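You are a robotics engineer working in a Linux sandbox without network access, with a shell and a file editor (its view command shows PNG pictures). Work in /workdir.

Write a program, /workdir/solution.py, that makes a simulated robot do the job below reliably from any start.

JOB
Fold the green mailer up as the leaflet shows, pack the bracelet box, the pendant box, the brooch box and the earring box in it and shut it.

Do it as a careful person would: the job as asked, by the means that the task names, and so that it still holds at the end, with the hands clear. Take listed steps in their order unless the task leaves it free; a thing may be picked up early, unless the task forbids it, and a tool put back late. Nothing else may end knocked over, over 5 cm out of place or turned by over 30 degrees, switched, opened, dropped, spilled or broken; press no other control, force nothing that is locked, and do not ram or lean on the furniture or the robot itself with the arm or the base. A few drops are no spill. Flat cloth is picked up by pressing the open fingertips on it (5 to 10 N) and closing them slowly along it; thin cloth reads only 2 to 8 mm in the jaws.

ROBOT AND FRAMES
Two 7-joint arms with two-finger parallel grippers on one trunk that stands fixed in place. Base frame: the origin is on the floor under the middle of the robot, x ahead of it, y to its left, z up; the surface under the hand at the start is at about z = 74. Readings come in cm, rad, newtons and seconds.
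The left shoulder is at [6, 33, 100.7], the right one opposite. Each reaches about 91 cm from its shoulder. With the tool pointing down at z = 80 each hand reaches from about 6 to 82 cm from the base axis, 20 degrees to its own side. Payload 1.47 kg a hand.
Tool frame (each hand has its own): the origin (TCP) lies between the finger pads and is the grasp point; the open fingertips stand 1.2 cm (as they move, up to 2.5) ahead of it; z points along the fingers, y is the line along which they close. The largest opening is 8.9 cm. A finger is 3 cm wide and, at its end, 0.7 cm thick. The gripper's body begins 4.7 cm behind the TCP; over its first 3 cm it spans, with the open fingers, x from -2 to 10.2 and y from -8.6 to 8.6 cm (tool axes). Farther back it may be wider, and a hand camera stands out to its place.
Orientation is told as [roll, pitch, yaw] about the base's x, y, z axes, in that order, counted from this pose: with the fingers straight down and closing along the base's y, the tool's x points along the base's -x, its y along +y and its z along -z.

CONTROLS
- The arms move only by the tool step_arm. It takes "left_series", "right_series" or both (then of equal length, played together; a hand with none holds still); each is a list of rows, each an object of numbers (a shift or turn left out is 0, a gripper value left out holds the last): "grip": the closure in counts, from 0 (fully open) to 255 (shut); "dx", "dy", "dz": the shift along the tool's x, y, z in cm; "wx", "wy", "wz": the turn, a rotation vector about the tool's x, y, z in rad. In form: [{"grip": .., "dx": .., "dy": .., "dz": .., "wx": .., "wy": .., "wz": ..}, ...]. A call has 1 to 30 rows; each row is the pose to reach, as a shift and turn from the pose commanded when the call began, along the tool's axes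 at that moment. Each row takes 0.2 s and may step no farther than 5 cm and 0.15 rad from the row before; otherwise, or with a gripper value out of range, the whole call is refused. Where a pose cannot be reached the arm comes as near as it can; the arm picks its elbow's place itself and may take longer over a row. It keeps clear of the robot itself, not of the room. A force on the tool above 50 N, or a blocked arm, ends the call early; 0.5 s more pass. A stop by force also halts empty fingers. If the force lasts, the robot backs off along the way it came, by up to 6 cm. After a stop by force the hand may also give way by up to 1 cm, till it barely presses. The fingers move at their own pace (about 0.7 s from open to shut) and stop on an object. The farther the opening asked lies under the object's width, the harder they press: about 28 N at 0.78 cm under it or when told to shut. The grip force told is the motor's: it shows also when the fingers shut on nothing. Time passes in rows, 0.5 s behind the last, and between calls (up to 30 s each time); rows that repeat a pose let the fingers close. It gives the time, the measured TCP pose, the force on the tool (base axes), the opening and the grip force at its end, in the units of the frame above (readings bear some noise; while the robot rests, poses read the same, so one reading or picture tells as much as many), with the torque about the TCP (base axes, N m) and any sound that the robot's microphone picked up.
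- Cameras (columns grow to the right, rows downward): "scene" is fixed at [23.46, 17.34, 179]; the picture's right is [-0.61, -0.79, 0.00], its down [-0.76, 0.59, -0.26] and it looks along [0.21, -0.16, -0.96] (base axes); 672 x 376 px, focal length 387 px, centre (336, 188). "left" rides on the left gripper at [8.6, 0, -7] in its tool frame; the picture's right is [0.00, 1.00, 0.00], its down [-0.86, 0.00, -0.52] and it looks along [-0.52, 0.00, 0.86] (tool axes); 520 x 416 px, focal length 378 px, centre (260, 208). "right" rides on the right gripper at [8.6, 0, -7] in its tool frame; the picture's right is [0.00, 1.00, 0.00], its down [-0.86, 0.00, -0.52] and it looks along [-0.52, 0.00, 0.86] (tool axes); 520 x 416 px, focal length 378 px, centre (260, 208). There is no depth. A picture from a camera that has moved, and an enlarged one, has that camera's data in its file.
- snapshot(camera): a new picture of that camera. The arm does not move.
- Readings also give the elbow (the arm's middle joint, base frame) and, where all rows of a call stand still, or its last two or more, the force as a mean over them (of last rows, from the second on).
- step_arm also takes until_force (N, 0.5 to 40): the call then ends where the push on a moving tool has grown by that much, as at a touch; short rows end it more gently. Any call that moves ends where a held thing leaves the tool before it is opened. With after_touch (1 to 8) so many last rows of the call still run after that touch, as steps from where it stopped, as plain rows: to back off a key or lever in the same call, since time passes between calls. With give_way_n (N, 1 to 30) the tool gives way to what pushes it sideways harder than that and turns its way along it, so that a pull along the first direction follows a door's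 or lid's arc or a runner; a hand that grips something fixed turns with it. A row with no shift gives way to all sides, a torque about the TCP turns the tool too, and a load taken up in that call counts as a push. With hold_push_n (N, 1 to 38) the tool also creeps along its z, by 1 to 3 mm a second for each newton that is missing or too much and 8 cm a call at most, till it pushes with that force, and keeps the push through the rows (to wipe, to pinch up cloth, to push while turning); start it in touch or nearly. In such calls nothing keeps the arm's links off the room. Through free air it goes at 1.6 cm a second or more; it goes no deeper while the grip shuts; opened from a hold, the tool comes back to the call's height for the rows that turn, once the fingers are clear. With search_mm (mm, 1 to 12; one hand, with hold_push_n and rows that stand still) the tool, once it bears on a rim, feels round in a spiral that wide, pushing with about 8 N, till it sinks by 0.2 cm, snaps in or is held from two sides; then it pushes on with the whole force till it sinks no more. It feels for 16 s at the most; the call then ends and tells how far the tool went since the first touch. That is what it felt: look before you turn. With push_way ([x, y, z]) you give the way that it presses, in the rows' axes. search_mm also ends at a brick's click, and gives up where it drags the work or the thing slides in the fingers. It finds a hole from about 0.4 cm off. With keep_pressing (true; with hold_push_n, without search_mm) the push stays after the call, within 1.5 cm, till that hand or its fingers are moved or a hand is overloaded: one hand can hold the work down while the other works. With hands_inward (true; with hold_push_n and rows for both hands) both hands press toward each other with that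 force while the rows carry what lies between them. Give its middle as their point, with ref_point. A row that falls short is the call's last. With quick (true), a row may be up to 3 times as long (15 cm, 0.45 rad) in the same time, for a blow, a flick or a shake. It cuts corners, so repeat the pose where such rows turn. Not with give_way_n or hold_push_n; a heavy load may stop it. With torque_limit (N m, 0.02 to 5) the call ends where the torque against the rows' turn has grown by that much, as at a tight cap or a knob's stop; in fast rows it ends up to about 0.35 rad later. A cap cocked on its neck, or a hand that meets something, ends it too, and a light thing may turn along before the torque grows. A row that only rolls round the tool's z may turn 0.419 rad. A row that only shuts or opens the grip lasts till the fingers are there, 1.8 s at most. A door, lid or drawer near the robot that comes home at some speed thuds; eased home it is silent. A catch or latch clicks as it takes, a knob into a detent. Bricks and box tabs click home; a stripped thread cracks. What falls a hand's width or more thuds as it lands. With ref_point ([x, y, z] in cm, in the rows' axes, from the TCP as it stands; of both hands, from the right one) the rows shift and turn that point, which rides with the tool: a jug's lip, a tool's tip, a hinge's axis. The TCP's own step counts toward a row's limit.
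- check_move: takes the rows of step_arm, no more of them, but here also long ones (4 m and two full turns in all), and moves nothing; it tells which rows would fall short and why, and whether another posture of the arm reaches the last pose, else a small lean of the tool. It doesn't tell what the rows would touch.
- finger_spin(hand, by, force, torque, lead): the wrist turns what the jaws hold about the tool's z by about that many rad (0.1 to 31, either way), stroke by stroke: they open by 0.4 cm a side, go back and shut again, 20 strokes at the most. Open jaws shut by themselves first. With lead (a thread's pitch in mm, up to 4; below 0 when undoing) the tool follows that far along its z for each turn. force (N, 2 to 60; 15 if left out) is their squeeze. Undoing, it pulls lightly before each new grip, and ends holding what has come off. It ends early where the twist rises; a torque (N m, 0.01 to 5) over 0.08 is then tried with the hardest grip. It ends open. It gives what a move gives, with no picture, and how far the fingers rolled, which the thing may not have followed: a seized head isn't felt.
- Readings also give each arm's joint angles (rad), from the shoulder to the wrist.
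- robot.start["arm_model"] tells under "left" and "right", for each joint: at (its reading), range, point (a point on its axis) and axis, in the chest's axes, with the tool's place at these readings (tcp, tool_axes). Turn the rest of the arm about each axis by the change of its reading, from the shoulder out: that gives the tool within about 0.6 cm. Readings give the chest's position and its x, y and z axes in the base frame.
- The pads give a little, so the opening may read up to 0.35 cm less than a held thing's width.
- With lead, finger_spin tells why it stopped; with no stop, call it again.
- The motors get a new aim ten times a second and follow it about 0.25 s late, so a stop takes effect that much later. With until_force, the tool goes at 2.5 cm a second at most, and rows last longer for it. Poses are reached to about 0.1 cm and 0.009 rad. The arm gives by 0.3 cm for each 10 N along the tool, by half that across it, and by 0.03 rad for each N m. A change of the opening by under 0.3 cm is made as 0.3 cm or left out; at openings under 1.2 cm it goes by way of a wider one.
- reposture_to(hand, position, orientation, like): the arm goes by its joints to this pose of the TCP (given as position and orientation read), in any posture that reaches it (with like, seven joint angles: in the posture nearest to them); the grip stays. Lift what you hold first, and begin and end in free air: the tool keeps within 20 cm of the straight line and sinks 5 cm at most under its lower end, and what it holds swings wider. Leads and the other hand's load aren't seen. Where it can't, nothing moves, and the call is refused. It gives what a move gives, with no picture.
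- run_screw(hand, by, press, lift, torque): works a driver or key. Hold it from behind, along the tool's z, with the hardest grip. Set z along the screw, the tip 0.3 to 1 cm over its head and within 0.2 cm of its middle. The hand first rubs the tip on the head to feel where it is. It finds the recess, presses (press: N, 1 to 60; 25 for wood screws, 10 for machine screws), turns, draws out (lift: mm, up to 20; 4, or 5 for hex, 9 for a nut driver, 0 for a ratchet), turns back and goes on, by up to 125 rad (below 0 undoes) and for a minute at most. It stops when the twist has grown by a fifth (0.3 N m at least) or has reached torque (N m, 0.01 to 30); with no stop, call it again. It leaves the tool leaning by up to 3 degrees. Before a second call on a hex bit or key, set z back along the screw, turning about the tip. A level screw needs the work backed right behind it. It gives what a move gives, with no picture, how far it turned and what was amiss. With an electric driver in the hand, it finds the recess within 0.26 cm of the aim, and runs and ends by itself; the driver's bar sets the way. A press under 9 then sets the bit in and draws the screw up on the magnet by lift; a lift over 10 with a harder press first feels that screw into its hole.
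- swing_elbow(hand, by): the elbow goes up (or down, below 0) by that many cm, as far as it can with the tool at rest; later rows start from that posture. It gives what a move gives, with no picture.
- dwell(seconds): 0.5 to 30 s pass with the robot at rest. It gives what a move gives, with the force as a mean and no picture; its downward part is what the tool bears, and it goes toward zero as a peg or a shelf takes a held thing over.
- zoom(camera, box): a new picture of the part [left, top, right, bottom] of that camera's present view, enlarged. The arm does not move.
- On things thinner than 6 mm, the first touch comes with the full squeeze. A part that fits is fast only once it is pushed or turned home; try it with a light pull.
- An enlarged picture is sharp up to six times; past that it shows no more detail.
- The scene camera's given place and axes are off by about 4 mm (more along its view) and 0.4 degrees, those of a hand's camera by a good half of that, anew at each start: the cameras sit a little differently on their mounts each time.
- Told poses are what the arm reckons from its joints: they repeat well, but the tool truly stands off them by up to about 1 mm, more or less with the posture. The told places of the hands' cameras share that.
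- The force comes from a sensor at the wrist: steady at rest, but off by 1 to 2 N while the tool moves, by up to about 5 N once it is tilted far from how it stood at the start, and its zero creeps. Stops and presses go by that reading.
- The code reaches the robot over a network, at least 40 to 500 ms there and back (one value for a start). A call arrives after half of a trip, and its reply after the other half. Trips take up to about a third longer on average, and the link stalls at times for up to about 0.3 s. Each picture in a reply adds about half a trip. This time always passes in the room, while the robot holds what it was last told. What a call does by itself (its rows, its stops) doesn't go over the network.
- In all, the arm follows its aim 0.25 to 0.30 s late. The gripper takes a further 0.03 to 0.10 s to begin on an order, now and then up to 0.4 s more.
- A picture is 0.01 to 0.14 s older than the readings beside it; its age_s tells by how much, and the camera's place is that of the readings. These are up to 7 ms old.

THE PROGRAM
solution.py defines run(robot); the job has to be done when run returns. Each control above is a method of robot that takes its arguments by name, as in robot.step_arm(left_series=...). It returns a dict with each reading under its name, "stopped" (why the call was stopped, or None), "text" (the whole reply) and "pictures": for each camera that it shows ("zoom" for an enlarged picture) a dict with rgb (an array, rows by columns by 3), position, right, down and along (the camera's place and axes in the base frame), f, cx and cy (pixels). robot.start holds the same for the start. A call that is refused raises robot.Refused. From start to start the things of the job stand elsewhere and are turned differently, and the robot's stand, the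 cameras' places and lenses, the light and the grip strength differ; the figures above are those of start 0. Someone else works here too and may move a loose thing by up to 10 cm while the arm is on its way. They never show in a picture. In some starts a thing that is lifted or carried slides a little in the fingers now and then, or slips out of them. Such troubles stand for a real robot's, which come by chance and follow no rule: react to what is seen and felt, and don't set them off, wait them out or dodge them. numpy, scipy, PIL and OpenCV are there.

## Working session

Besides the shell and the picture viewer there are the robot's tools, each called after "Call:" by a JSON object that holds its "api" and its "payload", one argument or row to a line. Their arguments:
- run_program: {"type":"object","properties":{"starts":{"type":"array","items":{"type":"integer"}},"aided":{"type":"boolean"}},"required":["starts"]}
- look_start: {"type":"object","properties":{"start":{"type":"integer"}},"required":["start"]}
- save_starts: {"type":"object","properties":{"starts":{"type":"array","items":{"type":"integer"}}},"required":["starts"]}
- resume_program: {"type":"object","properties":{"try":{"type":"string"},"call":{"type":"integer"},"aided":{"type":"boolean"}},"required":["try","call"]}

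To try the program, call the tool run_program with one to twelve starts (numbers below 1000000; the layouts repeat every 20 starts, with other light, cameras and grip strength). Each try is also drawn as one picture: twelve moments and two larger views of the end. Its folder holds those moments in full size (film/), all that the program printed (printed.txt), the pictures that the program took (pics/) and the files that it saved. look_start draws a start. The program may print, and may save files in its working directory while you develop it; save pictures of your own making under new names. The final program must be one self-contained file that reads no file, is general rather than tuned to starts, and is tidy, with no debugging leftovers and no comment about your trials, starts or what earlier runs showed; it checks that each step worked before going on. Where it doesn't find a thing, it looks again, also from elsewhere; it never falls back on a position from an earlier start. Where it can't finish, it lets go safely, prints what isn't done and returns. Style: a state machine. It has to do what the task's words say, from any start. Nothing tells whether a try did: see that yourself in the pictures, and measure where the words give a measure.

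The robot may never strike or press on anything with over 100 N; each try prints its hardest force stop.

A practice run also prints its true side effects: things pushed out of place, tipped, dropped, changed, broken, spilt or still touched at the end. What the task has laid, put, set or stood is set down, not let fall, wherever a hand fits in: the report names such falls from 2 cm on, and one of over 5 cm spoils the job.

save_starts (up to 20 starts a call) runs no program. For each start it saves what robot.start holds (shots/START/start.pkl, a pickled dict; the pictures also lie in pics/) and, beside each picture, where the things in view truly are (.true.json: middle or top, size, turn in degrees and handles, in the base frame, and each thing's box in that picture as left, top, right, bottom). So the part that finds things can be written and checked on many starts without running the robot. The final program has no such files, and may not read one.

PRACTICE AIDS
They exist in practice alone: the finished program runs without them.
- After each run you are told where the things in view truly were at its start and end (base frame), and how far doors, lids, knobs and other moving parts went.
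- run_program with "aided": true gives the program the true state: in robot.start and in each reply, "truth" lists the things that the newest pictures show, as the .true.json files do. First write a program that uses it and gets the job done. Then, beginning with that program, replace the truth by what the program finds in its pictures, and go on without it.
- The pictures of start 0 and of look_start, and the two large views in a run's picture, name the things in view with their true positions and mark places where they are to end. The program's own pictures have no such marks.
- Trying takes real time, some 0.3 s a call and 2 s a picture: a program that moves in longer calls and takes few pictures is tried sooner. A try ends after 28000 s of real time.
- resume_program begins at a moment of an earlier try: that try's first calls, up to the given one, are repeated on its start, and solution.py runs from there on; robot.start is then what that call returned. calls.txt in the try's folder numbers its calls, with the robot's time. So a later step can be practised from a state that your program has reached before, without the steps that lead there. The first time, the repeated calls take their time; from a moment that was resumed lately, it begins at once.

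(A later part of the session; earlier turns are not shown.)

Call:
{"api": "run_program", "payload": {
  "starts": [100,101,102,103,104,105,106,107,108,109]
}}

```text
start 100: the program ran to its end; ended at 1067 s after 522 calls; force stops 0; side effects: none; picture: runs/085_start100/film.png
truly, at the start (base frame, cm): green mailer middle [35.7, 1.6, 74.1], turned -126.0 degrees; bracelet box middle [36.1, 38.7, 74.8], turned -138.0 degrees; green mailer inside top [36.1, 1.3, 74.3], turned -126.0 degrees; pendant box middle [59.0, -26.3, 74.8], turned 133.0 degrees; brooch box middle [29.7, -32.3, 74.8], turned -165.0 degrees; earring box middle [60.0, 17.8, 74.8], turned -160.0 degrees; green mailer right lid wing middle [43.3, -17.3, 74.1], turned to 0.0 degrees (shut 90.0, open 0.0); green mailer right back ear middle [35.6, -13.1, 74.1], turned to 0.0 degrees (shut 90.0, open 0.0); green mailer lid middle [49.6, -8.4, 74.1], turned to -0.0 degrees (shut 90.0, open 0.0); green mailer back wall middle [42.7, -3.5, 74.1], turned to -0.0 degrees (shut 90.0, open 0.0); green mailer tuck flap middle [56.2, -13.1, 74.1], turned to -0.0 degrees (shut 90.0, open 0.0); green mailer left inner wall middle [47.0, 17.3, 74.1], turned to 0.0 degrees (shut 90.0, open 0.0); green mailer left wall top middle [45.1, 14.6, 74.1], turned to 0.0 degrees (shut 90.0, open 0.0); green mailer left front ear middle [35.9, 16.2, 74.1], turned to -0.0 degrees (shut 90.0, open 0.0); green mailer left outer wall middle [43.2, 12.0, 74.1], turned to -0.0 degrees (shut 90.0, open 0.0); green mailer right outer wall middle [28.3, -8.8, 74.1], turned to -0.0 degrees (shut 90.0, open 0.0)
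truly, at the end (base frame, cm): green mailer left wall top middle [44.7, 10.0, 80.1], turned to 87.4 degrees (shut 90.0, open 0.0); green mailer right wall top middle [44.7, -9.1, 80.1], turned to 87.9 degrees (shut 90.0, open 0.0); green mailer left outer wall middle [44.7, 10.3, 77.1], turned to 89.5 degrees (shut 90.0, open 0.0); gold box neck middle [48.0, -45.0, 75.7], turned -84.0 degrees; green mailer left lid wing middle [44.8, 9.2, 77.7], turned to 89.0 degrees (shut 90.0, open 0.0); green mailer left inner wall middle [44.7, 9.6, 77.2], turned to 91.9 degrees (shut 90.0, open 0.0); green mailer right outer wall middle [44.7, -9.4, 77.1], turned to 89.5 degrees (shut 90.0, open 0.0); green mailer right lid wing middle [44.8, -8.3, 77.6], turned to 89.0 degrees (shut 90.0, open 0.0); green mailer right inner wall middle [44.7, -8.7, 77.2], turned to 91.4 degrees (shut 90.0, open 0.0); ring box lid middle [31.5, -44.5, 74.8], turned -97.0 degrees; green mailer lid middle [44.8, 0.4, 79.8], turned to 91.2 degrees (shut 90.0, open 0.0); green mailer front wall middle [39.0, 0.4, 77.1], turned to 89.2 degrees (shut 90.0, open 0.0); green mailer tuck flap middle [39.3, 0.4, 77.0], turned to 88.4 degrees (shut 90.0, open 0.0); green mailer back wall middle [50.3, 0.5, 77.1], turned to 91.2 degrees (shut 90.0, open 0.0)
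truly, parts that move: green mailer right lid wing turns from 90 (shut) to 0 (open) degrees: 0 at the start, 0 to 168.7 on the way, 89 at the end; green mailer right back ear turns from 90 (shut) to 0 (open) degrees: 0 at the start, -34.7 to 144.2 on the way, 89.5 at the end; green mailer lid turns from 90 (shut) to 0 (open) degrees: -0 at the start, -9.2 to 91.2 on the way, 91.2 at the end; green mailer back wall turns from 90 (shut) to 0 (open) degrees: -0 at the start, -0 to 150.7 on the way, 91.2 at the end; green mailer tuck flap turns from 90 (shut) to 0 (open) degrees: -0 at the start, -0 to 137.1 on the way, 88.4 at the end; green mailer left inner wall turns from 90 (shut) to 0 (open) degrees: 0 at the start, 0 to 109 on the way, 91.9 at the end; green mailer left wall top turns from 90 (shut) to 0 (open) degrees: 0 at the start, 0 to 98.1 on the way, 87.4 at the end; green mailer left front ear turns from 90 (shut) to 0 (open) degrees: -0 at the start, -28 to 148.1 on the way, 89.5 at the end
Trying to pack the boxes: the mailer has moved.

start 101: the program ran to its end; ended at 1128 s after 529 calls; force stops 0; side effects: none; picture: runs/085_start101/film.png
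truly, at the start (base frame, cm): green mailer middle [36.1, 9.5, 74.1], turned -128.0 degrees; bracelet box middle [41.1, 40.5, 74.8], turned 122.0 degrees; green mailer inside top [36.5, 9.3, 74.3], turned -128.0 degrees; pendant box middle [37.0, -15.2, 74.8], turned -74.0 degrees; brooch box middle [60.1, -19.7, 74.8], turned -24.0 degrees; earring box middle [57.7, 34.8, 74.8], turned 77.0 degrees; green mailer right lid wing middle [42.8, -9.6, 74.1], turned to 0.0 degrees (shut 90.0, open 0.0); green mailer lid middle [49.5, -1.0, 74.1], turned to -0.0 degrees (shut 90.0, open 0.0); green mailer tuck flap middle [55.8, -6.1, 74.1], turned to -0.0 degrees (shut 90.0, open 0.0); green mailer left inner wall middle [48.1, 24.7, 74.1], turned to 0.0 degrees (shut 90.0, open 0.0); green mailer back wall middle [42.9, 4.2, 74.1], turned to -0.0 degrees (shut 90.0, open 0.0); green mailer right back ear middle [35.3, -5.1, 74.1], turned to 0.0 degrees (shut 90.0, open 0.0); green mailer left wall top middle [46.1, 22.1, 74.1], turned to 0.0 degrees (shut 90.0, open 0.0); green mailer left lid wing middle [56.3, 7.4, 74.1], turned to 0.0 degrees (shut 90.0, open 0.0); green mailer left front ear middle [36.9, 24.2, 74.1], turned to -0.0 degrees (shut 90.0, open 0.0); green mailer left outer wall middle [44.1, 19.6, 74.1], turned to -0.0 degrees (shut 90.0, open 0.0)
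truly, at the end (base frame, cm): green mailer right wall top middle [44.7, -9.6, 80.1], turned to 88.0 degrees (shut 90.0, open 0.0); ring box lid middle [36.5, -39.5, 74.8], turned -97.0 degrees; green mailer left wall top middle [44.3, 9.4, 80.1], turned to 87.5 degrees (shut 90.0, open 0.0); gold box neck middle [53.0, -40.0, 75.7], turned -84.0 degrees; green mailer right outer wall middle [44.7, -9.9, 77.1], turned to 89.5 degrees (shut 90.0, open 0.0); green mailer left outer wall middle [44.3, 9.8, 77.1], turned to 89.5 degrees (shut 90.0, open 0.0); green mailer right lid wing middle [44.7, -8.8, 77.6], turned to 89.0 degrees (shut 90.0, open 0.0); green mailer left lid wing middle [44.4, 8.6, 77.7], turned to 89.0 degrees (shut 90.0, open 0.0); green mailer right inner wall middle [44.7, -9.2, 77.2], turned to 91.3 degrees (shut 90.0, open 0.0); green mailer left inner wall middle [44.3, 9.0, 77.2], turned to 91.7 degrees (shut 90.0, open 0.0); green mailer lid middle [44.5, -0.1, 79.8], turned to 91.2 degrees (shut 90.0, open 0.0); ring box base middle [43.0, -55.0, 75.0], turned -90.0 degrees; green mailer front wall middle [38.8, -0.2, 77.1], turned to 89.2 degrees (shut 90.0, open 0.0); green mailer tuck flap middle [39.1, -0.2, 77.0], turned to 88.4 degrees (shut 90.0, open 0.0); green mailer back wall middle [50.1, 0.0, 77.1], turned to 91.3 degrees (shut 90.0, open 0.0); mailer leaflet middle [78.9, 14.6, 87.3], turned -86.0 degrees
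truly, parts that move: green mailer right lid wing turns from 90 (shut) to 0 (open) degrees: 0 at the start, 0 to 167.3 on the way, 89 at the end; green mailer lid turns from 90 (shut) to 0 (open) degrees: -0 at the start, -8.7 to 91.2 on the way, 91.2 at the end; green mailer tuck flap turns from 90 (shut) to 0 (open) degrees: -0 at the start, -0 to 136.4 on the way, 88.4 at the end; green mailer left inner wall turns from 90 (shut) to 0 (open) degrees: 0 at the start, 0 to 109 on the way, 91.7 at the end; green mailer back wall turns from 90 (shut) to 0 (open) degrees: -0 at the start, -0 to 151.3 on the way, 91.3 at the end; green mailer right back ear turns from 90 (shut) to 0 (open) degrees: 0 at the start, -36.1 to 143.9 on the way, 89.5 at the end; green mailer left wall top turns from 90 (shut) to 0 (open) degrees: 0 at the start, 0 to 98.7 on the way, 87.5 at the end; green mailer left lid wing turns from 90 (shut) to 0 (open) degrees: 0 at the start, 0 to 170.9 on the way, 89 at the end
Trying to pack the boxes: the pendant box is no longer under the hand.

start 102: the program ran to its end; ended at 1005 s after 461 calls; force stops 0; side effects: none; picture: runs/085_start102/film.png
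truly, at the start (base frame, cm): green mailer middle [34.1, -12.5, 74.1], turned -68.0 degrees; bracelet box middle [67.2, 14.8, 74.8], turned 159.0 degrees; green mailer inside top [34.5, -12.3, 74.3], turned -68.0 degrees; pendant box middle [45.2, -45.1, 74.8], turned 163.0 degrees; brooch box middle [65.0, -22.7, 74.8], turned -111.0 degrees; earring box middle [56.4, 17.7, 74.8], turned -19.0 degrees; green mailer left lid wing middle [46.0, 3.9, 74.1], turned to 0.0 degrees (shut 90.0, open 0.0); green mailer right inner wall middle [41.2, -30.4, 74.1], turned to 0.0 degrees (shut 90.0, open 0.0); green mailer right wall top middle [40.0, -27.4, 74.1], turned to 0.0 degrees (shut 90.0, open 0.0); green mailer left back ear middle [37.6, 1.8, 74.1], turned to 0.0 degrees (shut 90.0, open 0.0); green mailer right outer wall middle [38.8, -24.4, 74.1], turned to -0.0 degrees (shut 90.0, open 0.0); green mailer right back ear middle [46.4, -20.5, 74.1], turned to 0.0 degrees (shut 90.0, open 0.0); green mailer lid middle [49.9, -6.2, 74.1], turned to -0.0 degrees (shut 90.0, open 0.0); green mailer right front ear middle [30.6, -26.7, 74.1], turned to -0.0 degrees (shut 90.0, open 0.0); green mailer tuck flap middle [57.4, -3.2, 74.1], turned to -0.0 degrees (shut 90.0, open 0.0); green mailer back wall middle [42.1, -9.3, 74.1], turned to -0.0 degrees (shut 90.0, open 0.0)
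truly, at the end (base frame, cm): green mailer right wall top middle [43.5, -12.7, 80.0], turned to 90.7 degrees (shut 90.0, open 0.0); green mailer right outer wall middle [43.5, -13.1, 77.1], turned to 89.5 degrees (shut 90.0, open 0.0); green mailer right lid wing middle [43.5, -11.9, 77.6], turned to 89.0 degrees (shut 90.0, open 0.0); green mailer right inner wall middle [43.5, -12.3, 77.1], turned to 88.6 degrees (shut 90.0, open 0.0); green mailer left wall top middle [43.8, 6.3, 80.1], turned to 86.4 degrees (shut 90.0, open 0.0); green mailer left outer wall middle [43.8, 6.6, 77.1], turned to 89.5 degrees (shut 90.0, open 0.0); green mailer left lid wing middle [43.8, 5.5, 77.7], turned to 89.0 degrees (shut 90.0, open 0.0); green mailer lid middle [43.7, -3.2, 79.8], turned to 91.1 degrees (shut 90.0, open 0.0); green mailer left inner wall middle [43.8, 5.9, 77.2], turned to 92.9 degrees (shut 90.0, open 0.0); green mailer front wall middle [37.9, -3.1, 77.1], turned to 89.1 degrees (shut 90.0, open 0.0); green mailer tuck flap middle [38.2, -3.1, 77.0], turned to 88.4 degrees (shut 90.0, open 0.0); green mailer back wall middle [49.2, -3.3, 77.1], turned to 91.3 degrees (shut 90.0, open 0.0); ring box lid middle [36.5, -59.5, 74.8], turned -97.0 degrees
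truly, parts that move: green mailer left lid wing turns from 90 (shut) to 0 (open) degrees: 0 at the start, 0 to 166.6 on the way, 89 at the end; green mailer right inner wall turns from 90 (shut) to 0 (open) degrees: 0 at the start, 0 to 108.8 on the way, 88.6 at the end; green mailer right wall top turns from 90 (shut) to 0 (open) degrees: 0 at the start, -0.5 to 98.6 on the way, 90.7 at the end; green mailer left back ear turns from 90 (shut) to 0 (open) degrees: 0 at the start, -35.1 to 144.9 on the way, 89.5 at the end; green mailer right outer wall turns from 90 (shut) to 0 (open) degrees: -0 at the start, -0 to 90.4 on the way, 89.5 at the end; green mailer right back ear turns from 90 (shut) to 0 (open) degrees: 0 at the start, -35.1 to 144.5 on the way, 89.5 at the end; green mailer lid turns from 90 (shut) to 0 (open) degrees: -0 at the start, -9 to 91.1 on the way, 91.1 at the end; green mailer right front ear turns from 90 (shut) to 0 (open) degrees: -0 at the start, -33.5 to 151.6 on the way, 89.5 at the end

start 103: the program ran to its end; ended at 1204 s after 508 calls; force stops 0; side effects: none; picture: runs/085_start103/film.png
truly, at the start (base frame, cm): green mailer middle [35.1, -8.5, 74.1], turned -88.0 degrees; bracelet box middle [56.9, 22.5, 74.8], turned 169.0 degrees; green mailer inside top [35.5, -8.5, 74.3], turned -88.0 degrees; pendant box middle [26.7, -38.7, 74.8], turned 5.0 degrees; brooch box middle [45.8, -32.0, 74.8], turned 108.0 degrees; earring box middle [29.1, 17.2, 74.8], turned -61.0 degrees; green mailer left lid wing middle [51.9, 2.8, 74.1], turned to 0.0 degrees (shut 90.0, open 0.0); green mailer left back ear middle [43.2, 3.7, 74.1], turned to 0.0 degrees (shut 90.0, open 0.0); green mailer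 lid middle [52.1, -8.1, 74.1], turned to -0.0 degrees (shut 90.0, open 0.0); green mailer left wall top middle [34.6, 7.6, 74.1], turned to 0.0 degrees (shut 90.0, open 0.0); green mailer left inner wall middle [34.5, 10.8, 74.1], turned to 0.0 degrees (shut 90.0, open 0.0); green mailer left outer wall middle [34.7, 4.3, 74.1], turned to -0.0 degrees (shut 90.0, open 0.0); green mailer tuck flap middle [60.2, -7.8, 74.1], turned to -0.0 degrees (shut 90.0, open 0.0); green mailer back wall middle [43.7, -8.3, 74.1], turned to -0.0 degrees (shut 90.0, open 0.0); green mailer right inner wall middle [35.6, -27.8, 74.1], turned to 0.0 degrees (shut 90.0, open 0.0); green mailer right wall top middle [35.5, -24.6, 74.1], turned to 0.0 degrees (shut 90.0, open 0.0)
truly, at the end (base frame, cm): green mailer right wall top middle [44.4, -13.5, 80.1], turned to 89.6 degrees (shut 90.0, open 0.0); green mailer right outer wall middle [44.4, -13.8, 77.1], turned to 89.5 degrees (shut 90.0, open 0.0); green mailer right lid wing middle [44.4, -12.7, 77.6], turned to 89.0 degrees (shut 90.0, open 0.0); green mailer right inner wall middle [44.4, -13.1, 77.2], turned to 89.7 degrees (shut 90.0, open 0.0); green mailer left wall top middle [44.4, 5.6, 80.1], turned to 86.4 degrees (shut 90.0, open 0.0); green mailer lid middle [44.4, -3.9, 79.8], turned to 91.2 degrees (shut 90.0, open 0.0); green mailer left outer wall middle [44.4, 5.9, 77.1], turned to 89.5 degrees (shut 90.0, open 0.0); green mailer left lid wing middle [44.4, 4.8, 77.7], turned to 89.0 degrees (shut 90.0, open 0.0); green mailer left inner wall middle [44.4, 5.2, 77.2], turned to 92.8 degrees (shut 90.0, open 0.0); green mailer front wall middle [38.7, -3.9, 77.1], turned to 89.2 degrees (shut 90.0, open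 0.0); green mailer tuck flap middle [39.0, -3.9, 77.0], turned to 88.4 degrees (shut 90.0, open 0.0); green mailer back wall middle [50.0, -3.9, 77.1], turned to 91.2 degrees (shut 90.0, open 0.0); mailer leaflet middle [74.1, -14.1, 87.3], turned -99.0 degrees; ring box lid middle [31.5, -59.5, 74.8], turned -97.0 degrees
truly, parts that move: green mailer left lid wing turns from 90 (shut) to 0 (open) degrees: 0 at the start, 0 to 169.5 on the way, 89 at the end; green mailer left back ear turns from 90 (shut) to 0 (open) degrees: 0 at the start, -33 to 146.1 on the way, 89.5 at the end; green mailer lid turns from 90 (shut) to 0 (open) degrees: -0 at the start, -9.1 to 91.2 on the way, 91.2 at the end; green mailer left wall top turns from 90 (shut) to 0 (open) degrees: 0 at the start, 0 to 98 on the way, 86.4 at the end; green mailer left inner wall turns from 90 (shut) to 0 (open) degrees: 0 at the start, 0 to 109.6 on the way, 92.8 at the end; green mailer left outer wall turns from 90 (shut) to 0 (open) degrees: -0 at the start, -0.1 to 90.5 on the way, 89.5 at the end; green mailer tuck flap turns from 90 (shut) to 0 (open) degrees: -0 at the start, -0 to 135.5 on the way, 88.4 at the end; green mailer back wall turns from 90 (shut) to 0 (open) degrees: -0 at the start, -0 to 150.6 on the way, 91.2 at the end

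start 104: the program ran to its end; ended at 1051 s after 523 calls; force stops 0; side effects: none; picture: runs/085_start104/film.png
truly, at the start (base frame, cm): green mailer middle [31.3, -7.6, 74.1], turned -98.0 degrees; bracelet box middle [55.4, 17.9, 74.8], turned -92.0 degrees; green mailer inside top [31.7, -7.6, 74.3], turned -98.0 degrees; pendant box middle [39.9, -31.6, 74.8], turned -60.0 degrees; brooch box middle [49.7, -42.8, 74.8], turned -119.0 degrees; earring box middle [41.6, 22.4, 74.8], turned 85.0 degrees; green mailer left back ear middle [41.3, 3.1, 74.1], turned to 0.0 degrees (shut 90.0, open 0.0); green mailer left inner wall middle [34.0, 11.5, 74.1], turned to 0.0 degrees (shut 90.0, open 0.0); green mailer left lid wing middle [49.8, 0.8, 74.1], turned to 0.0 degrees (shut 90.0, open 0.0); green mailer left wall top middle [33.5, 8.3, 74.1], turned to 0.0 degrees (shut 90.0, open 0.0); green mailer left outer wall middle [33.1, 5.1, 74.1], turned to -0.0 degrees (shut 90.0, open 0.0); green mailer right lid wing middle [46.7, -20.7, 74.1], turned to 0.0 degrees (shut 90.0, open 0.0); green mailer right back ear middle [38.0, -20.6, 74.1], turned to 0.0 degrees (shut 90.0, open 0.0); green mailer back wall middle [39.8, -8.8, 74.1], turned to -0.0 degrees (shut 90.0, open 0.0); green mailer left front ear middle [24.6, 5.5, 74.1], turned to -0.0 degrees (shut 90.0, open 0.0); green mailer lid middle [48.2, -10.0, 74.1], turned to -0.0 degrees (shut 90.0, open 0.0)
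truly, at the end (base frame, cm): green mailer left wall top middle [43.5, 9.7, 80.1], turned to 86.1 degrees (shut 90.0, open 0.0); green mailer right wall top middle [43.7, -9.3, 80.1], turned to 88.3 degrees (shut 90.0, open 0.0); green mailer left outer wall middle [43.5, 10.1, 77.1], turned to 89.5 degrees (shut 90.0, open 0.0); green mailer right outer wall middle [43.7, -9.6, 77.1], turned to 89.5 degrees (shut 90.0, open 0.0); green mailer left lid wing middle [43.5, 9.0, 77.7], turned to 89.0 degrees (shut 90.0, open 0.0); green mailer left inner wall middle [43.5, 9.4, 77.2], turned to 93.2 degrees (shut 90.0, open 0.0); green mailer right lid wing middle [43.8, -8.5, 77.6], turned to 89.0 degrees (shut 90.0, open 0.0); green mailer right inner wall middle [43.7, -8.9, 77.2], turned to 91.0 degrees (shut 90.0, open 0.0); green mailer lid middle [43.6, 0.2, 79.8], turned to 91.1 degrees (shut 90.0, open 0.0); gold box neck middle [48.0, -55.0, 75.7], turned -84.0 degrees; green mailer front wall middle [37.9, 0.1, 77.1], turned to 89.1 degrees (shut 90.0, open 0.0); green mailer tuck flap middle [38.2, 0.1, 77.0], turned to 88.5 degrees (shut 90.0, open 0.0); ring box lid middle [31.5, -54.5, 74.8], turned -97.0 degrees; green mailer back wall middle [49.2, 0.3, 77.1], turned to 91.3 degrees (shut 90.0, open 0.0); mailer leaflet middle [76.0, -10.5, 87.3], turned -85.0 degrees
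truly, parts that move: green mailer left back ear turns from 90 (shut) to 0 (open) degrees: 0 at the start, -33.9 to 143.8 on the way, 89.5 at the end; green mailer left inner wall turns from 90 (shut) to 0 (open) degrees: 0 at the start, 0 to 108.6 on the way, 93.2 at the end; green mailer left lid wing turns from 90 (shut) to 0 (open) degrees: 0 at the start, 0 to 167 on the way, 89 at the end; green mailer left wall top turns from 90 (shut) to 0 (open) degrees: 0 at the start, 0 to 98.1 on the way, 86.1 at the end; green mailer left outer wall turns from 90 (shut) to 0 (open) degrees: -0 at the start, -0 to 90.5 on the way, 89.5 at the end; green mailer right lid wing turns from 90 (shut) to 0 (open) degrees: 0 at the start, 0 to 171.8 on the way, 89 at the end; green mailer right back ear turns from 90 (shut) to 0 (open) degrees: 0 at the start, -33.9 to 144.4 on the way, 89.5 at the end; green mailer back wall turns from 90 (shut) to 0 (open) degrees: -0 at the start, -0 to 150.8 on the way, 91.3 at the end

start 105: the program ran to its end; ended at 1124 s after 511 calls; force stops 0; side effects: none; picture: runs/085_start105/film.png
truly, at the start (base frame, cm): green mailer middle [42.2, -2.5, 74.1], turned -78.0 degrees; bracelet box middle [49.5, 31.2, 74.8], turned -60.0 degrees; green mailer inside top [42.6, -2.5, 74.3], turned -78.0 degrees; pendant box middle [56.6, -24.4, 74.8], turned 57.0 degrees; brooch box middle [47.0, -36.0, 74.8], turned 129.0 degrees; earring box middle [62.6, 21.2, 74.8], turned -123.0 degrees; green mailer left back ear middle [48.0, 11.0, 74.1], turned to 0.0 degrees (shut 90.0, open 0.0); green mailer left wall top middle [38.8, 13.2, 74.1], turned to 0.0 degrees (shut 90.0, open 0.0); green mailer right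 inner wall middle [46.2, -21.4, 74.1], turned to 0.0 degrees (shut 90.0, open 0.0); green mailer left inner wall middle [38.2, 16.4, 74.1], turned to 0.0 degrees (shut 90.0, open 0.0); green mailer left outer wall middle [39.5, 10.0, 74.1], turned to -0.0 degrees (shut 90.0, open 0.0); green mailer right wall top middle [45.5, -18.3, 74.1], turned to 0.0 degrees (shut 90.0, open 0.0); green mailer right back ear middle [53.0, -12.5, 74.1], turned to 0.0 degrees (shut 90.0, open 0.0); green mailer right outer wall middle [44.8, -15.1, 74.1], turned to -0.0 degrees (shut 90.0, open 0.0); green mailer left lid wing middle [56.7, 11.7, 74.1], turned to 0.0 degrees (shut 90.0, open 0.0); green mailer right lid wing middle [61.2, -9.6, 74.1], turned to 0.0 degrees (shut 90.0, open 0.0)
truly, at the end (base frame, cm): green mailer left wall top middle [44.1, 9.5, 80.1], turned to 86.0 degrees (shut 90.0, open 0.0); green mailer right wall top middle [44.1, -9.5, 80.1], turned to 88.8 degrees (shut 90.0, open 0.0); green mailer right outer wall middle [44.1, -9.9, 77.1], turned to 89.5 degrees (shut 90.0, open 0.0); green mailer left outer wall middle [44.1, 9.8, 77.1], turned to 89.5 degrees (shut 90.0, open 0.0); green mailer right lid wing middle [44.1, -8.7, 77.6], turned to 89.0 degrees (shut 90.0, open 0.0); green mailer left lid wing middle [44.1, 8.7, 77.7], turned to 89.0 degrees (shut 90.0, open 0.0); green mailer left inner wall middle [44.1, 9.1, 77.2], turned to 93.3 degrees (shut 90.0, open 0.0); green mailer right inner wall middle [44.1, -9.1, 77.2], turned to 90.5 degrees (shut 90.0, open 0.0); green mailer lid middle [44.1, 0.0, 79.8], turned to 91.2 degrees (shut 90.0, open 0.0); ring box lid middle [41.5, -54.5, 74.8], turned -97.0 degrees; green mailer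 front wall middle [38.4, 0.0, 77.1], turned to 89.2 degrees (shut 90.0, open 0.0); green mailer tuck flap middle [38.7, 0.0, 77.0], turned to 88.4 degrees (shut 90.0, open 0.0); green mailer back wall middle [49.6, 0.0, 77.1], turned to 91.3 degrees (shut 90.0, open 0.0); gold box neck middle [58.0, -55.0, 75.7], turned -84.0 degrees
truly, parts that move: green mailer left back ear turns from 90 (shut) to 0 (open) degrees: 0 at the start, -36.4 to 145.2 on the way, 89.5 at the end; green mailer left wall top turns from 90 (shut) to 0 (open) degrees: 0 at the start, 0 to 98 on the way, 86 at the end; green mailer right inner wall turns from 90 (shut) to 0 (open) degrees: 0 at the start, 0 to 108.8 on the way, 90.5 at the end; green mailer left inner wall turns from 90 (shut) to 0 (open) degrees: 0 at the start, 0 to 108.5 on the way, 93.3 at the end; green mailer left outer wall turns from 90 (shut) to 0 (open) degrees: -0 at the start, -0 to 90.5 on the way, 89.5 at the end; green mailer right wall top turns from 90 (shut) to 0 (open) degrees: 0 at the start, -0.5 to 99.1 on the way, 88.8 at the end; green mailer right back ear turns from 90 (shut) to 0 (open) degrees: 0 at the start, -36.4 to 146.2 on the way, 89.5 at the end; green mailer right outer wall turns from 90 (shut) to 0 (open) degrees: -0 at the start, -0 to 90.4 on the way, 89.5 at the end

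start 106: the program ran to its end; ended at 1047 s after 507 calls; force stops 0; side effects: none; picture: runs/085_start106/film.png
truly, at the start (base frame, cm): green mailer middle [39.0, 2.3, 74.1], turned -92.0 degrees; bracelet box middle [52.2, 25.2, 74.8], turned -113.0 degrees; green mailer inside top [39.4, 2.3, 74.3], turned -92.0 degrees; pendant box middle [38.7, -37.1, 74.8], turned 85.0 degrees; brooch box middle [57.8, -30.3, 74.8], turned -21.0 degrees; earring box middle [28.7, 32.6, 74.8], turned 171.0 degrees; green mailer right inner wall middle [38.4, -17.0, 74.1], turned to 0.0 degrees (shut 90.0, open 0.0); green mailer right wall top middle [38.5, -13.8, 74.1], turned to 0.0 degrees (shut 90.0, open 0.0); green mailer right outer wall middle [38.6, -10.5, 74.1], turned to -0.0 degrees (shut 90.0, open 0.0); green mailer left wall top middle [39.5, 18.4, 74.1], turned to 0.0 degrees (shut 90.0, open 0.0); green mailer left outer wall middle [39.4, 15.1, 74.1], turned to -0.0 degrees (shut 90.0, open 0.0); green mailer left inner wall middle [39.6, 21.6, 74.1], turned to 0.0 degrees (shut 90.0, open 0.0); green mailer right back ear middle [47.1, -9.9, 74.1], turned to 0.0 degrees (shut 90.0, open 0.0); green mailer left back ear middle [47.9, 14.0, 74.1], turned to 0.0 degrees (shut 90.0, open 0.0); green mailer right front ear middle [30.2, -9.4, 74.1], turned to -0.0 degrees (shut 90.0, open 0.0); green mailer left front ear middle [30.9, 14.6, 74.1], turned to -0.0 degrees (shut 90.0, open 0.0)
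truly, at the end (base frame, cm): green mailer right wall top middle [44.3, -9.7, 80.1], turned to 87.8 degrees (shut 90.0, open 0.0); green mailer left wall top middle [44.3, 9.4, 80.1], turned to 87.3 degrees (shut 90.0, open 0.0); green mailer right outer wall middle [44.3, -10.0, 77.1], turned to 89.5 degrees (shut 90.0, open 0.0); green mailer left outer wall middle [44.3, 9.7, 77.1], turned to 89.5 degrees (shut 90.0, open 0.0); green mailer right lid wing middle [44.4, -8.9, 77.6], turned to 89.0 degrees (shut 90.0, open 0.0); green mailer right inner wall middle [44.3, -9.3, 77.2], turned to 91.5 degrees (shut 90.0, open 0.0); green mailer left lid wing middle [44.4, 8.6, 77.7], turned to 89.0 degrees (shut 90.0, open 0.0); green mailer left inner wall middle [44.3, 9.0, 77.2], turned to 92.0 degrees (shut 90.0, open 0.0); ring box lid middle [36.5, -49.5, 74.8], turned -97.0 degrees; green mailer lid middle [44.3, -0.2, 79.8], turned to 91.1 degrees (shut 90.0, open 0.0); green mailer front wall middle [38.6, -0.2, 77.1], turned to 89.2 degrees (shut 90.0, open 0.0); green mailer tuck flap middle [38.9, -0.2, 77.0], turned to 88.4 degrees (shut 90.0, open 0.0); green mailer back wall middle [49.9, -0.2, 77.1], turned to 91.3 degrees (shut 90.0, open 0.0)
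truly, parts that move: green mailer right inner wall turns from 90 (shut) to 0 (open) degrees: 0 at the start, 0 to 108 on the way, 91.5 at the end; green mailer right wall top turns from 90 (shut) to 0 (open) degrees: 0 at the start, -0.5 to 99.1 on the way, 87.8 at the end; green mailer right outer wall turns from 90 (shut) to 0 (open) degrees: -0 at the start, -0 to 90.5 on the way, 89.5 at the end; green mailer left wall top turns from 90 (shut) to 0 (open) degrees: 0 at the start, 0 to 99 on the way, 87.3 at the end; green mailer left outer wall turns from 90 (shut) to 0 (open) degrees: -0 at the start, -0 to 90.5 on the way, 89.5 at the end; green mailer left inner wall turns from 90 (shut) to 0 (open) degrees: 0 at the start, 0 to 108.7 on the way, 92 at the end; green mailer right back ear turns from 90 (shut) to 0 (open) degrees: 0 at the start, -34.8 to 146.9 on the way, 89.5 at the end; green mailer left back ear turns from 90 (shut) to 0 (open) degrees: 0 at the start, -34.8 to 143.6 on the way, 89.5 at the end

start 107: the program ran to its end; ended at 1238 s after 510 calls; force stops 0; side effects: none; picture: runs/085_start107/film.png
truly, at the start (base frame, cm): green mailer middle [37.6, -14.8, 74.1], turned -77.0 degrees; bracelet box middle [50.0, 9.9, 74.8], turned 168.0 degrees; green mailer inside top [38.0, -14.7, 74.3], turned -77.0 degrees; pendant box middle [60.6, -28.2, 74.8], turned -170.0 degrees; brooch box middle [54.7, -43.4, 74.8], turned 172.0 degrees; earring box middle [55.5, 22.5, 74.8], turned -45.0 degrees; green mailer left lid wing middle [51.8, -0.3, 74.1], turned to 0.0 degrees (shut 90.0, open 0.0); green mailer left back ear middle [43.1, -1.2, 74.1], turned to 0.0 degrees (shut 90.0, open 0.0); green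 mailer right outer wall middle [40.6, -27.3, 74.1], turned to -0.0 degrees (shut 90.0, open 0.0); green mailer right wall top middle [41.3, -30.5, 74.1], turned to 0.0 degrees (shut 90.0, open 0.0); green mailer right front ear middle [32.1, -28.4, 74.1], turned to -0.0 degrees (shut 90.0, open 0.0); green mailer right inner wall middle [42.1, -33.6, 74.1], turned to 0.0 degrees (shut 90.0, open 0.0); green mailer right back ear middle [48.6, -24.5, 74.1], turned to 0.0 degrees (shut 90.0, open 0.0); green mailer left inner wall middle [33.1, 4.0, 74.1], turned to 0.0 degrees (shut 90.0, open 0.0); green mailer left wall top middle [33.9, 0.8, 74.1], turned to 0.0 degrees (shut 90.0, open 0.0); green mailer front wall middle [29.3, -16.8, 74.1], turned to 0.0 degrees (shut 90.0, open 0.0)
truly, at the end (base frame, cm): green mailer left wall top middle [43.3, 9.9, 80.1], turned to 87.1 degrees (shut 90.0, open 0.0); green mailer right wall top middle [43.9, -9.1, 80.1], turned to 88.4 degrees (shut 90.0, open 0.0); green mailer left outer wall middle [43.3, 10.2, 77.1], turned to 89.5 degrees (shut 90.0, open 0.0); green mailer left lid wing middle [43.4, 9.1, 77.7], turned to 89.0 degrees (shut 90.0, open 0.0); green mailer left inner wall middle [43.3, 9.5, 77.2], turned to 92.2 degrees (shut 90.0, open 0.0); green mailer right outer wall middle [43.9, -9.5, 77.1], turned to 89.5 degrees (shut 90.0, open 0.0); green mailer right lid wing middle [43.9, -8.4, 77.6], turned to 89.0 degrees (shut 90.0, open 0.0); green mailer right inner wall middle [43.9, -8.8, 77.2], turned to 90.9 degrees (shut 90.0, open 0.0); green mailer lid middle [43.6, 0.4, 79.8], turned to 91.1 degrees (shut 90.0, open 0.0); ring box lid middle [36.5, -54.5, 74.8], turned -97.0 degrees; green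 mailer front wall middle [37.9, 0.2, 77.1], turned to 89.1 degrees (shut 90.0, open 0.0); green mailer tuck flap middle [38.2, 0.2, 77.0], turned to 88.5 degrees (shut 90.0, open 0.0); green mailer back wall middle [49.2, 0.6, 77.1], turned to 91.3 degrees (shut 90.0, open 0.0); gold box neck middle [53.0, -55.0, 75.7], turned -84.0 degrees
truly, parts that move: green mailer left lid wing turns from 90 (shut) to 0 (open) degrees: 0 at the start, 0 to 169.2 on the way, 89 at the end; green mailer left back ear turns from 90 (shut) to 0 (open) degrees: 0 at the start, -37.3 to 144.2 on the way, 89.5 at the end; green mailer right outer wall turns from 90 (shut) to 0 (open) degrees: -0 at the start, -0 to 90.5 on the way, 89.5 at the end; green mailer right wall top turns from 90 (shut) to 0 (open) degrees: 0 at the start, -0.5 to 99.1 on the way, 88.4 at the end; green mailer right front ear turns from 90 (shut) to 0 (open) degrees: -0 at the start, -27.8 to 148.7 on the way, 89.5 at the end; green mailer right inner wall turns from 90 (shut) to 0 (open) degrees: 0 at the start, 0 to 109.4 on the way, 90.9 at the end; green mailer right back ear turns from 90 (shut) to 0 (open) degrees: 0 at the start, -37.3 to 147.1 on the way, 89.5 at the end; green mailer left inner wall turns from 90 (shut) to 0 (open) degrees: 0 at the start, 0 to 108.4 on the way, 92.2 at the end

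start 108: the program ran to its end; ended at 1203 s after 542 calls; force stops 0; side effects: none; picture: runs/085_start108/film.png
truly, at the start (base frame, cm): green mailer middle [44.8, 7.7, 74.1], turned -101.0 degrees; bracelet box middle [62.1, 28.2, 74.8], turned -75.0 degrees; green mailer inside top [45.2, 7.6, 74.3], turned -101.0 degrees; pendant box middle [67.9, -14.1, 74.8], turned -26.0 degrees; brooch box middle [48.3, -23.1, 74.8], turned 135.0 degrees; earring box middle [70.6, 30.5, 74.8], turned -90.0 degrees; green mailer right back ear middle [50.7, -5.7, 74.1], turned to 0.0 degrees (shut 90.0, open 0.0); green mailer right wall top middle [41.6, -8.1, 74.1], turned to 0.0 degrees (shut 90.0, open 0.0); green mailer right inner wall middle [41.0, -11.3, 74.1], turned to 0.0 degrees (shut 90.0, open 0.0); green mailer right outer wall middle [42.3, -4.9, 74.1], turned to -0.0 degrees (shut 90.0, open 0.0); green mailer right lid wing middle [59.5, -6.4, 74.1], turned to 0.0 degrees (shut 90.0, open 0.0); green mailer back wall middle [53.3, 6.0, 74.1], turned to -0.0 degrees (shut 90.0, open 0.0); green mailer right front ear middle [34.1, -2.4, 74.1], turned to -0.0 degrees (shut 90.0, open 0.0); green mailer lid middle [61.5, 4.3, 74.1], turned to -0.0 degrees (shut 90.0, open 0.0); green mailer left front ear middle [38.9, 21.1, 74.1], turned to -0.0 degrees (shut 90.0, open 0.0); green mailer left outer wall middle [47.3, 20.2, 74.1], turned to -0.0 degrees (shut 90.0, open 0.0)
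truly, at the end (base frame, cm): ring box lid middle [46.5, -34.5, 74.8], turned -97.0 degrees; green mailer left wall top middle [45.0, 9.7, 80.1], turned to 86.4 degrees (shut 90.0, open 0.0); green mailer right wall top middle [45.0, -9.3, 80.1], turned to 88.4 degrees (shut 90.0, open 0.0); green mailer left outer wall middle [45.0, 10.0, 77.1], turned to 89.5 degrees (shut 90.0, open 0.0); green mailer right outer wall middle [45.0, -9.7, 77.1], turned to 89.5 degrees (shut 90.0, open 0.0); green mailer left lid wing middle [45.0, 8.9, 77.7], turned to 89.0 degrees (shut 90.0, open 0.0); green mailer left inner wall middle [45.0, 9.3, 77.2], turned to 92.9 degrees (shut 90.0, open 0.0); green mailer right lid wing middle [45.0, -8.6, 77.6], turned to 89.0 degrees (shut 90.0, open 0.0); green mailer right inner wall middle [45.0, -9.0, 77.2], turned to 90.9 degrees (shut 90.0, open 0.0); gold box neck middle [63.0, -35.0, 75.7], turned -84.0 degrees; ring box base middle [53.0, -50.0, 75.0], turned -90.0 degrees; green mailer lid middle [45.0, 0.2, 79.8], turned to 91.2 degrees (shut 90.0, open 0.0); green mailer front wall middle [39.3, 0.2, 77.1], turned to 89.2 degrees (shut 90.0, open 0.0); green mailer tuck flap middle [39.6, 0.2, 77.0], turned to 88.4 degrees (shut 90.0, open 0.0); green mailer back wall middle [50.6, 0.2, 77.1], turned to 91.2 degrees (shut 90.0, open 0.0)
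truly, parts that move: green mailer right back ear turns from 90 (shut) to 0 (open) degrees: 0 at the start, -35.5 to 143.3 on the way, 89.5 at the end; green mailer right wall top turns from 90 (shut) to 0 (open) degrees: 0 at the start, -0.4 to 99.3 on the way, 88.4 at the end; green mailer right inner wall turns from 90 (shut) to 0 (open) degrees: 0 at the start, 0 to 109.1 on the way, 90.9 at the end; green mailer right outer wall turns from 90 (shut) to 0 (open) degrees: -0 at the start, -0 to 90.4 on the way, 89.5 at the end; green mailer right lid wing turns from 90 (shut) to 0 (open) degrees: 0 at the start, 0 to 165.3 on the way, 89 at the end; green mailer back wall turns from 90 (shut) to 0 (open) degrees: -0 at the start, -0 to 151.1 on the way, 91.2 at the end; green mailer right front ear turns from 90 (shut) to 0 (open) degrees: -0 at the start, -32.7 to 150.3 on the way, 89.5 at the end; green mailer lid turns from 90 (shut) to 0 (open) degrees: -0 at the start, -8.2 to 91.2 on the way, 91.2 at the end
Trying to break in the long creases: the fingers read 0.00 cm on the front wall.

start 109: the program ran to its end; ended at 1117 s after 477 calls; force stops 0; side effects: none; picture: runs/085_start109/film.png
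truly, at the start (base frame, cm): green mailer middle [39.4, -6.5, 74.1], turned -56.0 degrees; bracelet box middle [59.6, 30.4, 74.8], turned -131.0 degrees; green mailer inside top [39.8, -6.2, 74.3], turned -56.0 degrees; pendant box middle [55.5, -34.0, 74.8], turned -71.0 degrees; brooch box middle [66.3, -17.6, 74.8], turned 83.0 degrees; earring box middle [37.7, 36.2, 74.8], turned -93.0 degrees; green mailer right front ear middle [39.0, -21.1, 74.1], turned to -0.0 degrees (shut 90.0, open 0.0); green mailer right outer wall middle [46.5, -17.1, 74.1], turned to -0.0 degrees (shut 90.0, open 0.0); green mailer right wall top middle [48.4, -19.8, 74.1], turned to 0.0 degrees (shut 90.0, open 0.0); green mailer right inner wall middle [50.2, -22.5, 74.1], turned to 0.0 degrees (shut 90.0, open 0.0); green mailer front wall middle [32.3, -11.2, 74.1], turned to 0.0 degrees (shut 90.0, open 0.0); green mailer right back ear middle [53.1, -11.7, 74.1], turned to 0.0 degrees (shut 90.0, open 0.0); green mailer left lid wing middle [47.6, 12.1, 74.1], turned to 0.0 degrees (shut 90.0, open 0.0); green mailer back wall middle [46.6, -1.7, 74.1], turned to -0.0 degrees (shut 90.0, open 0.0); green mailer left back ear middle [39.8, 8.2, 74.1], turned to 0.0 degrees (shut 90.0, open 0.0); ring box lid middle [36.5, -44.5, 74.8], turned -97.0 degrees
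truly, at the end (base frame, cm): green mailer left wall top middle [44.3, 9.9, 80.1], turned to 85.7 degrees (shut 90.0, open 0.0); green mailer right wall top middle [44.3, -9.2, 80.1], turned to 88.9 degrees (shut 90.0, open 0.0); green mailer left outer wall middle [44.3, 10.2, 77.1], turned to 89.5 degrees (shut 90.0, open 0.0); green mailer left lid wing middle [44.3, 9.1, 77.7], turned to 89.0 degrees (shut 90.0, open 0.0); green mailer left inner wall middle [44.3, 9.5, 77.2], turned to 93.6 degrees (shut 90.0, open 0.0); green mailer right outer wall middle [44.3, -9.5, 77.1], turned to 89.5 degrees (shut 90.0, open 0.0); green mailer right lid wing middle [44.4, -8.4, 77.6], turned to 89.0 degrees (shut 90.0, open 0.0); green mailer right inner wall middle [44.3, -8.8, 77.2], turned to 90.4 degrees (shut 90.0, open 0.0); green mailer lid middle [44.3, 0.4, 79.8], turned to 91.2 degrees (shut 90.0, open 0.0); green mailer front wall middle [38.6, 0.4, 77.1], turned to 89.2 degrees (shut 90.0, open 0.0); green mailer back wall middle [49.9, 0.4, 77.1], turned to 91.2 degrees (shut 90.0, open 0.0)
truly, parts that move: green mailer right front ear turns from 90 (shut) to 0 (open) degrees: -0 at the start, -26.4 to 149.9 on the way, 89.5 at the end; green mailer right outer wall turns from 90 (shut) to 0 (open) degrees: -0 at the start, -0 to 90.5 on the way, 89.5 at the end; green mailer right wall top turns from 90 (shut) to 0 (open) degrees: 0 at the start, -0.4 to 99.2 on the way, 88.9 at the end; green mailer right inner wall turns from 90 (shut) to 0 (open) degrees: 0 at the start, 0 to 109.1 on the way, 90.4 at the end; green mailer front wall turns from 90 (shut) to 0 (open) degrees: 0 at the start, 0 to 148.9 on the way, 89.2 at the end; green mailer right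 back ear turns from 90 (shut) to 0 (open) degrees: 0 at the start, -36.4 to 144.4 on the way, 89.5 at the end; green mailer left lid wing turns from 90 (shut) to 0 (open) degrees: 0 at the start, 0 to 168.1 on the way, 89 at the end; green mailer back wall turns from 90 (shut) to 0 (open) degrees: -0 at the start, -0 to 151.3 on the way, 91.2 at the end
```

```bash
cd /workdir && ls -d runs/085* && ls runs/085_start100 && ls runs/085_start100/pics | head -80 && cat runs/085_start100/printed.txt && wc -l solution.py
```

```text
runs/085_start100
runs/085_start101
runs/085_start102
runs/085_start103
runs/085_start104
runs/085_start105
runs/085_start106
runs/085_start107
runs/085_start108
runs/085_start109
calls.txt
film
film.png
pics
printed.txt
solution.py
000_left.json
000_left.png
000_right.json
000_right.png
000_scene.json
000_scene.png
008_left.json
008_left.png
012_right.json
012_right.png
017_left.json
017_left.png
022_right.json
022_right.png
025_left.json
025_left.png
026_right.json
026_right.png
027_scene.json
027_scene.png
032_right.json
032_right.png
034_right.json
034_right.png
046_left.json
046_left.png
047_right.json
047_right.png
048_scene.json
048_scene.png
053_left.json
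053_left.png
055_left.json
055_left.png
067_left.json
067_left.png
068_right.json
068_right.png
069_scene.json
069_scene.png
073_right.json
073_right.png
074_scene.json
074_scene.png
109_left.json
109_left.png
110_right.json
110_right.png
111_scene.json
111_scene.png
114_left.json
114_left.png
115_scene.json
115_scene.png
138_left.json
138_left.png
139_right.json
139_right.png
140_scene.json
140_scene.png
143_left.json
143_left.png
144_scene.json
144_scene.png
165_left.json
165_left.png
166_right.json
166_right.png
167_scene.json
167_scene.png
170_right.json
170_right.png
171_scene.json
171_scene.png
179_left.json
179_left.png
180_right.json
180_right.png
181_scene.json
181_scene.png
Trying to pack the boxes: the mailer has moved.
2057 solution.py
```

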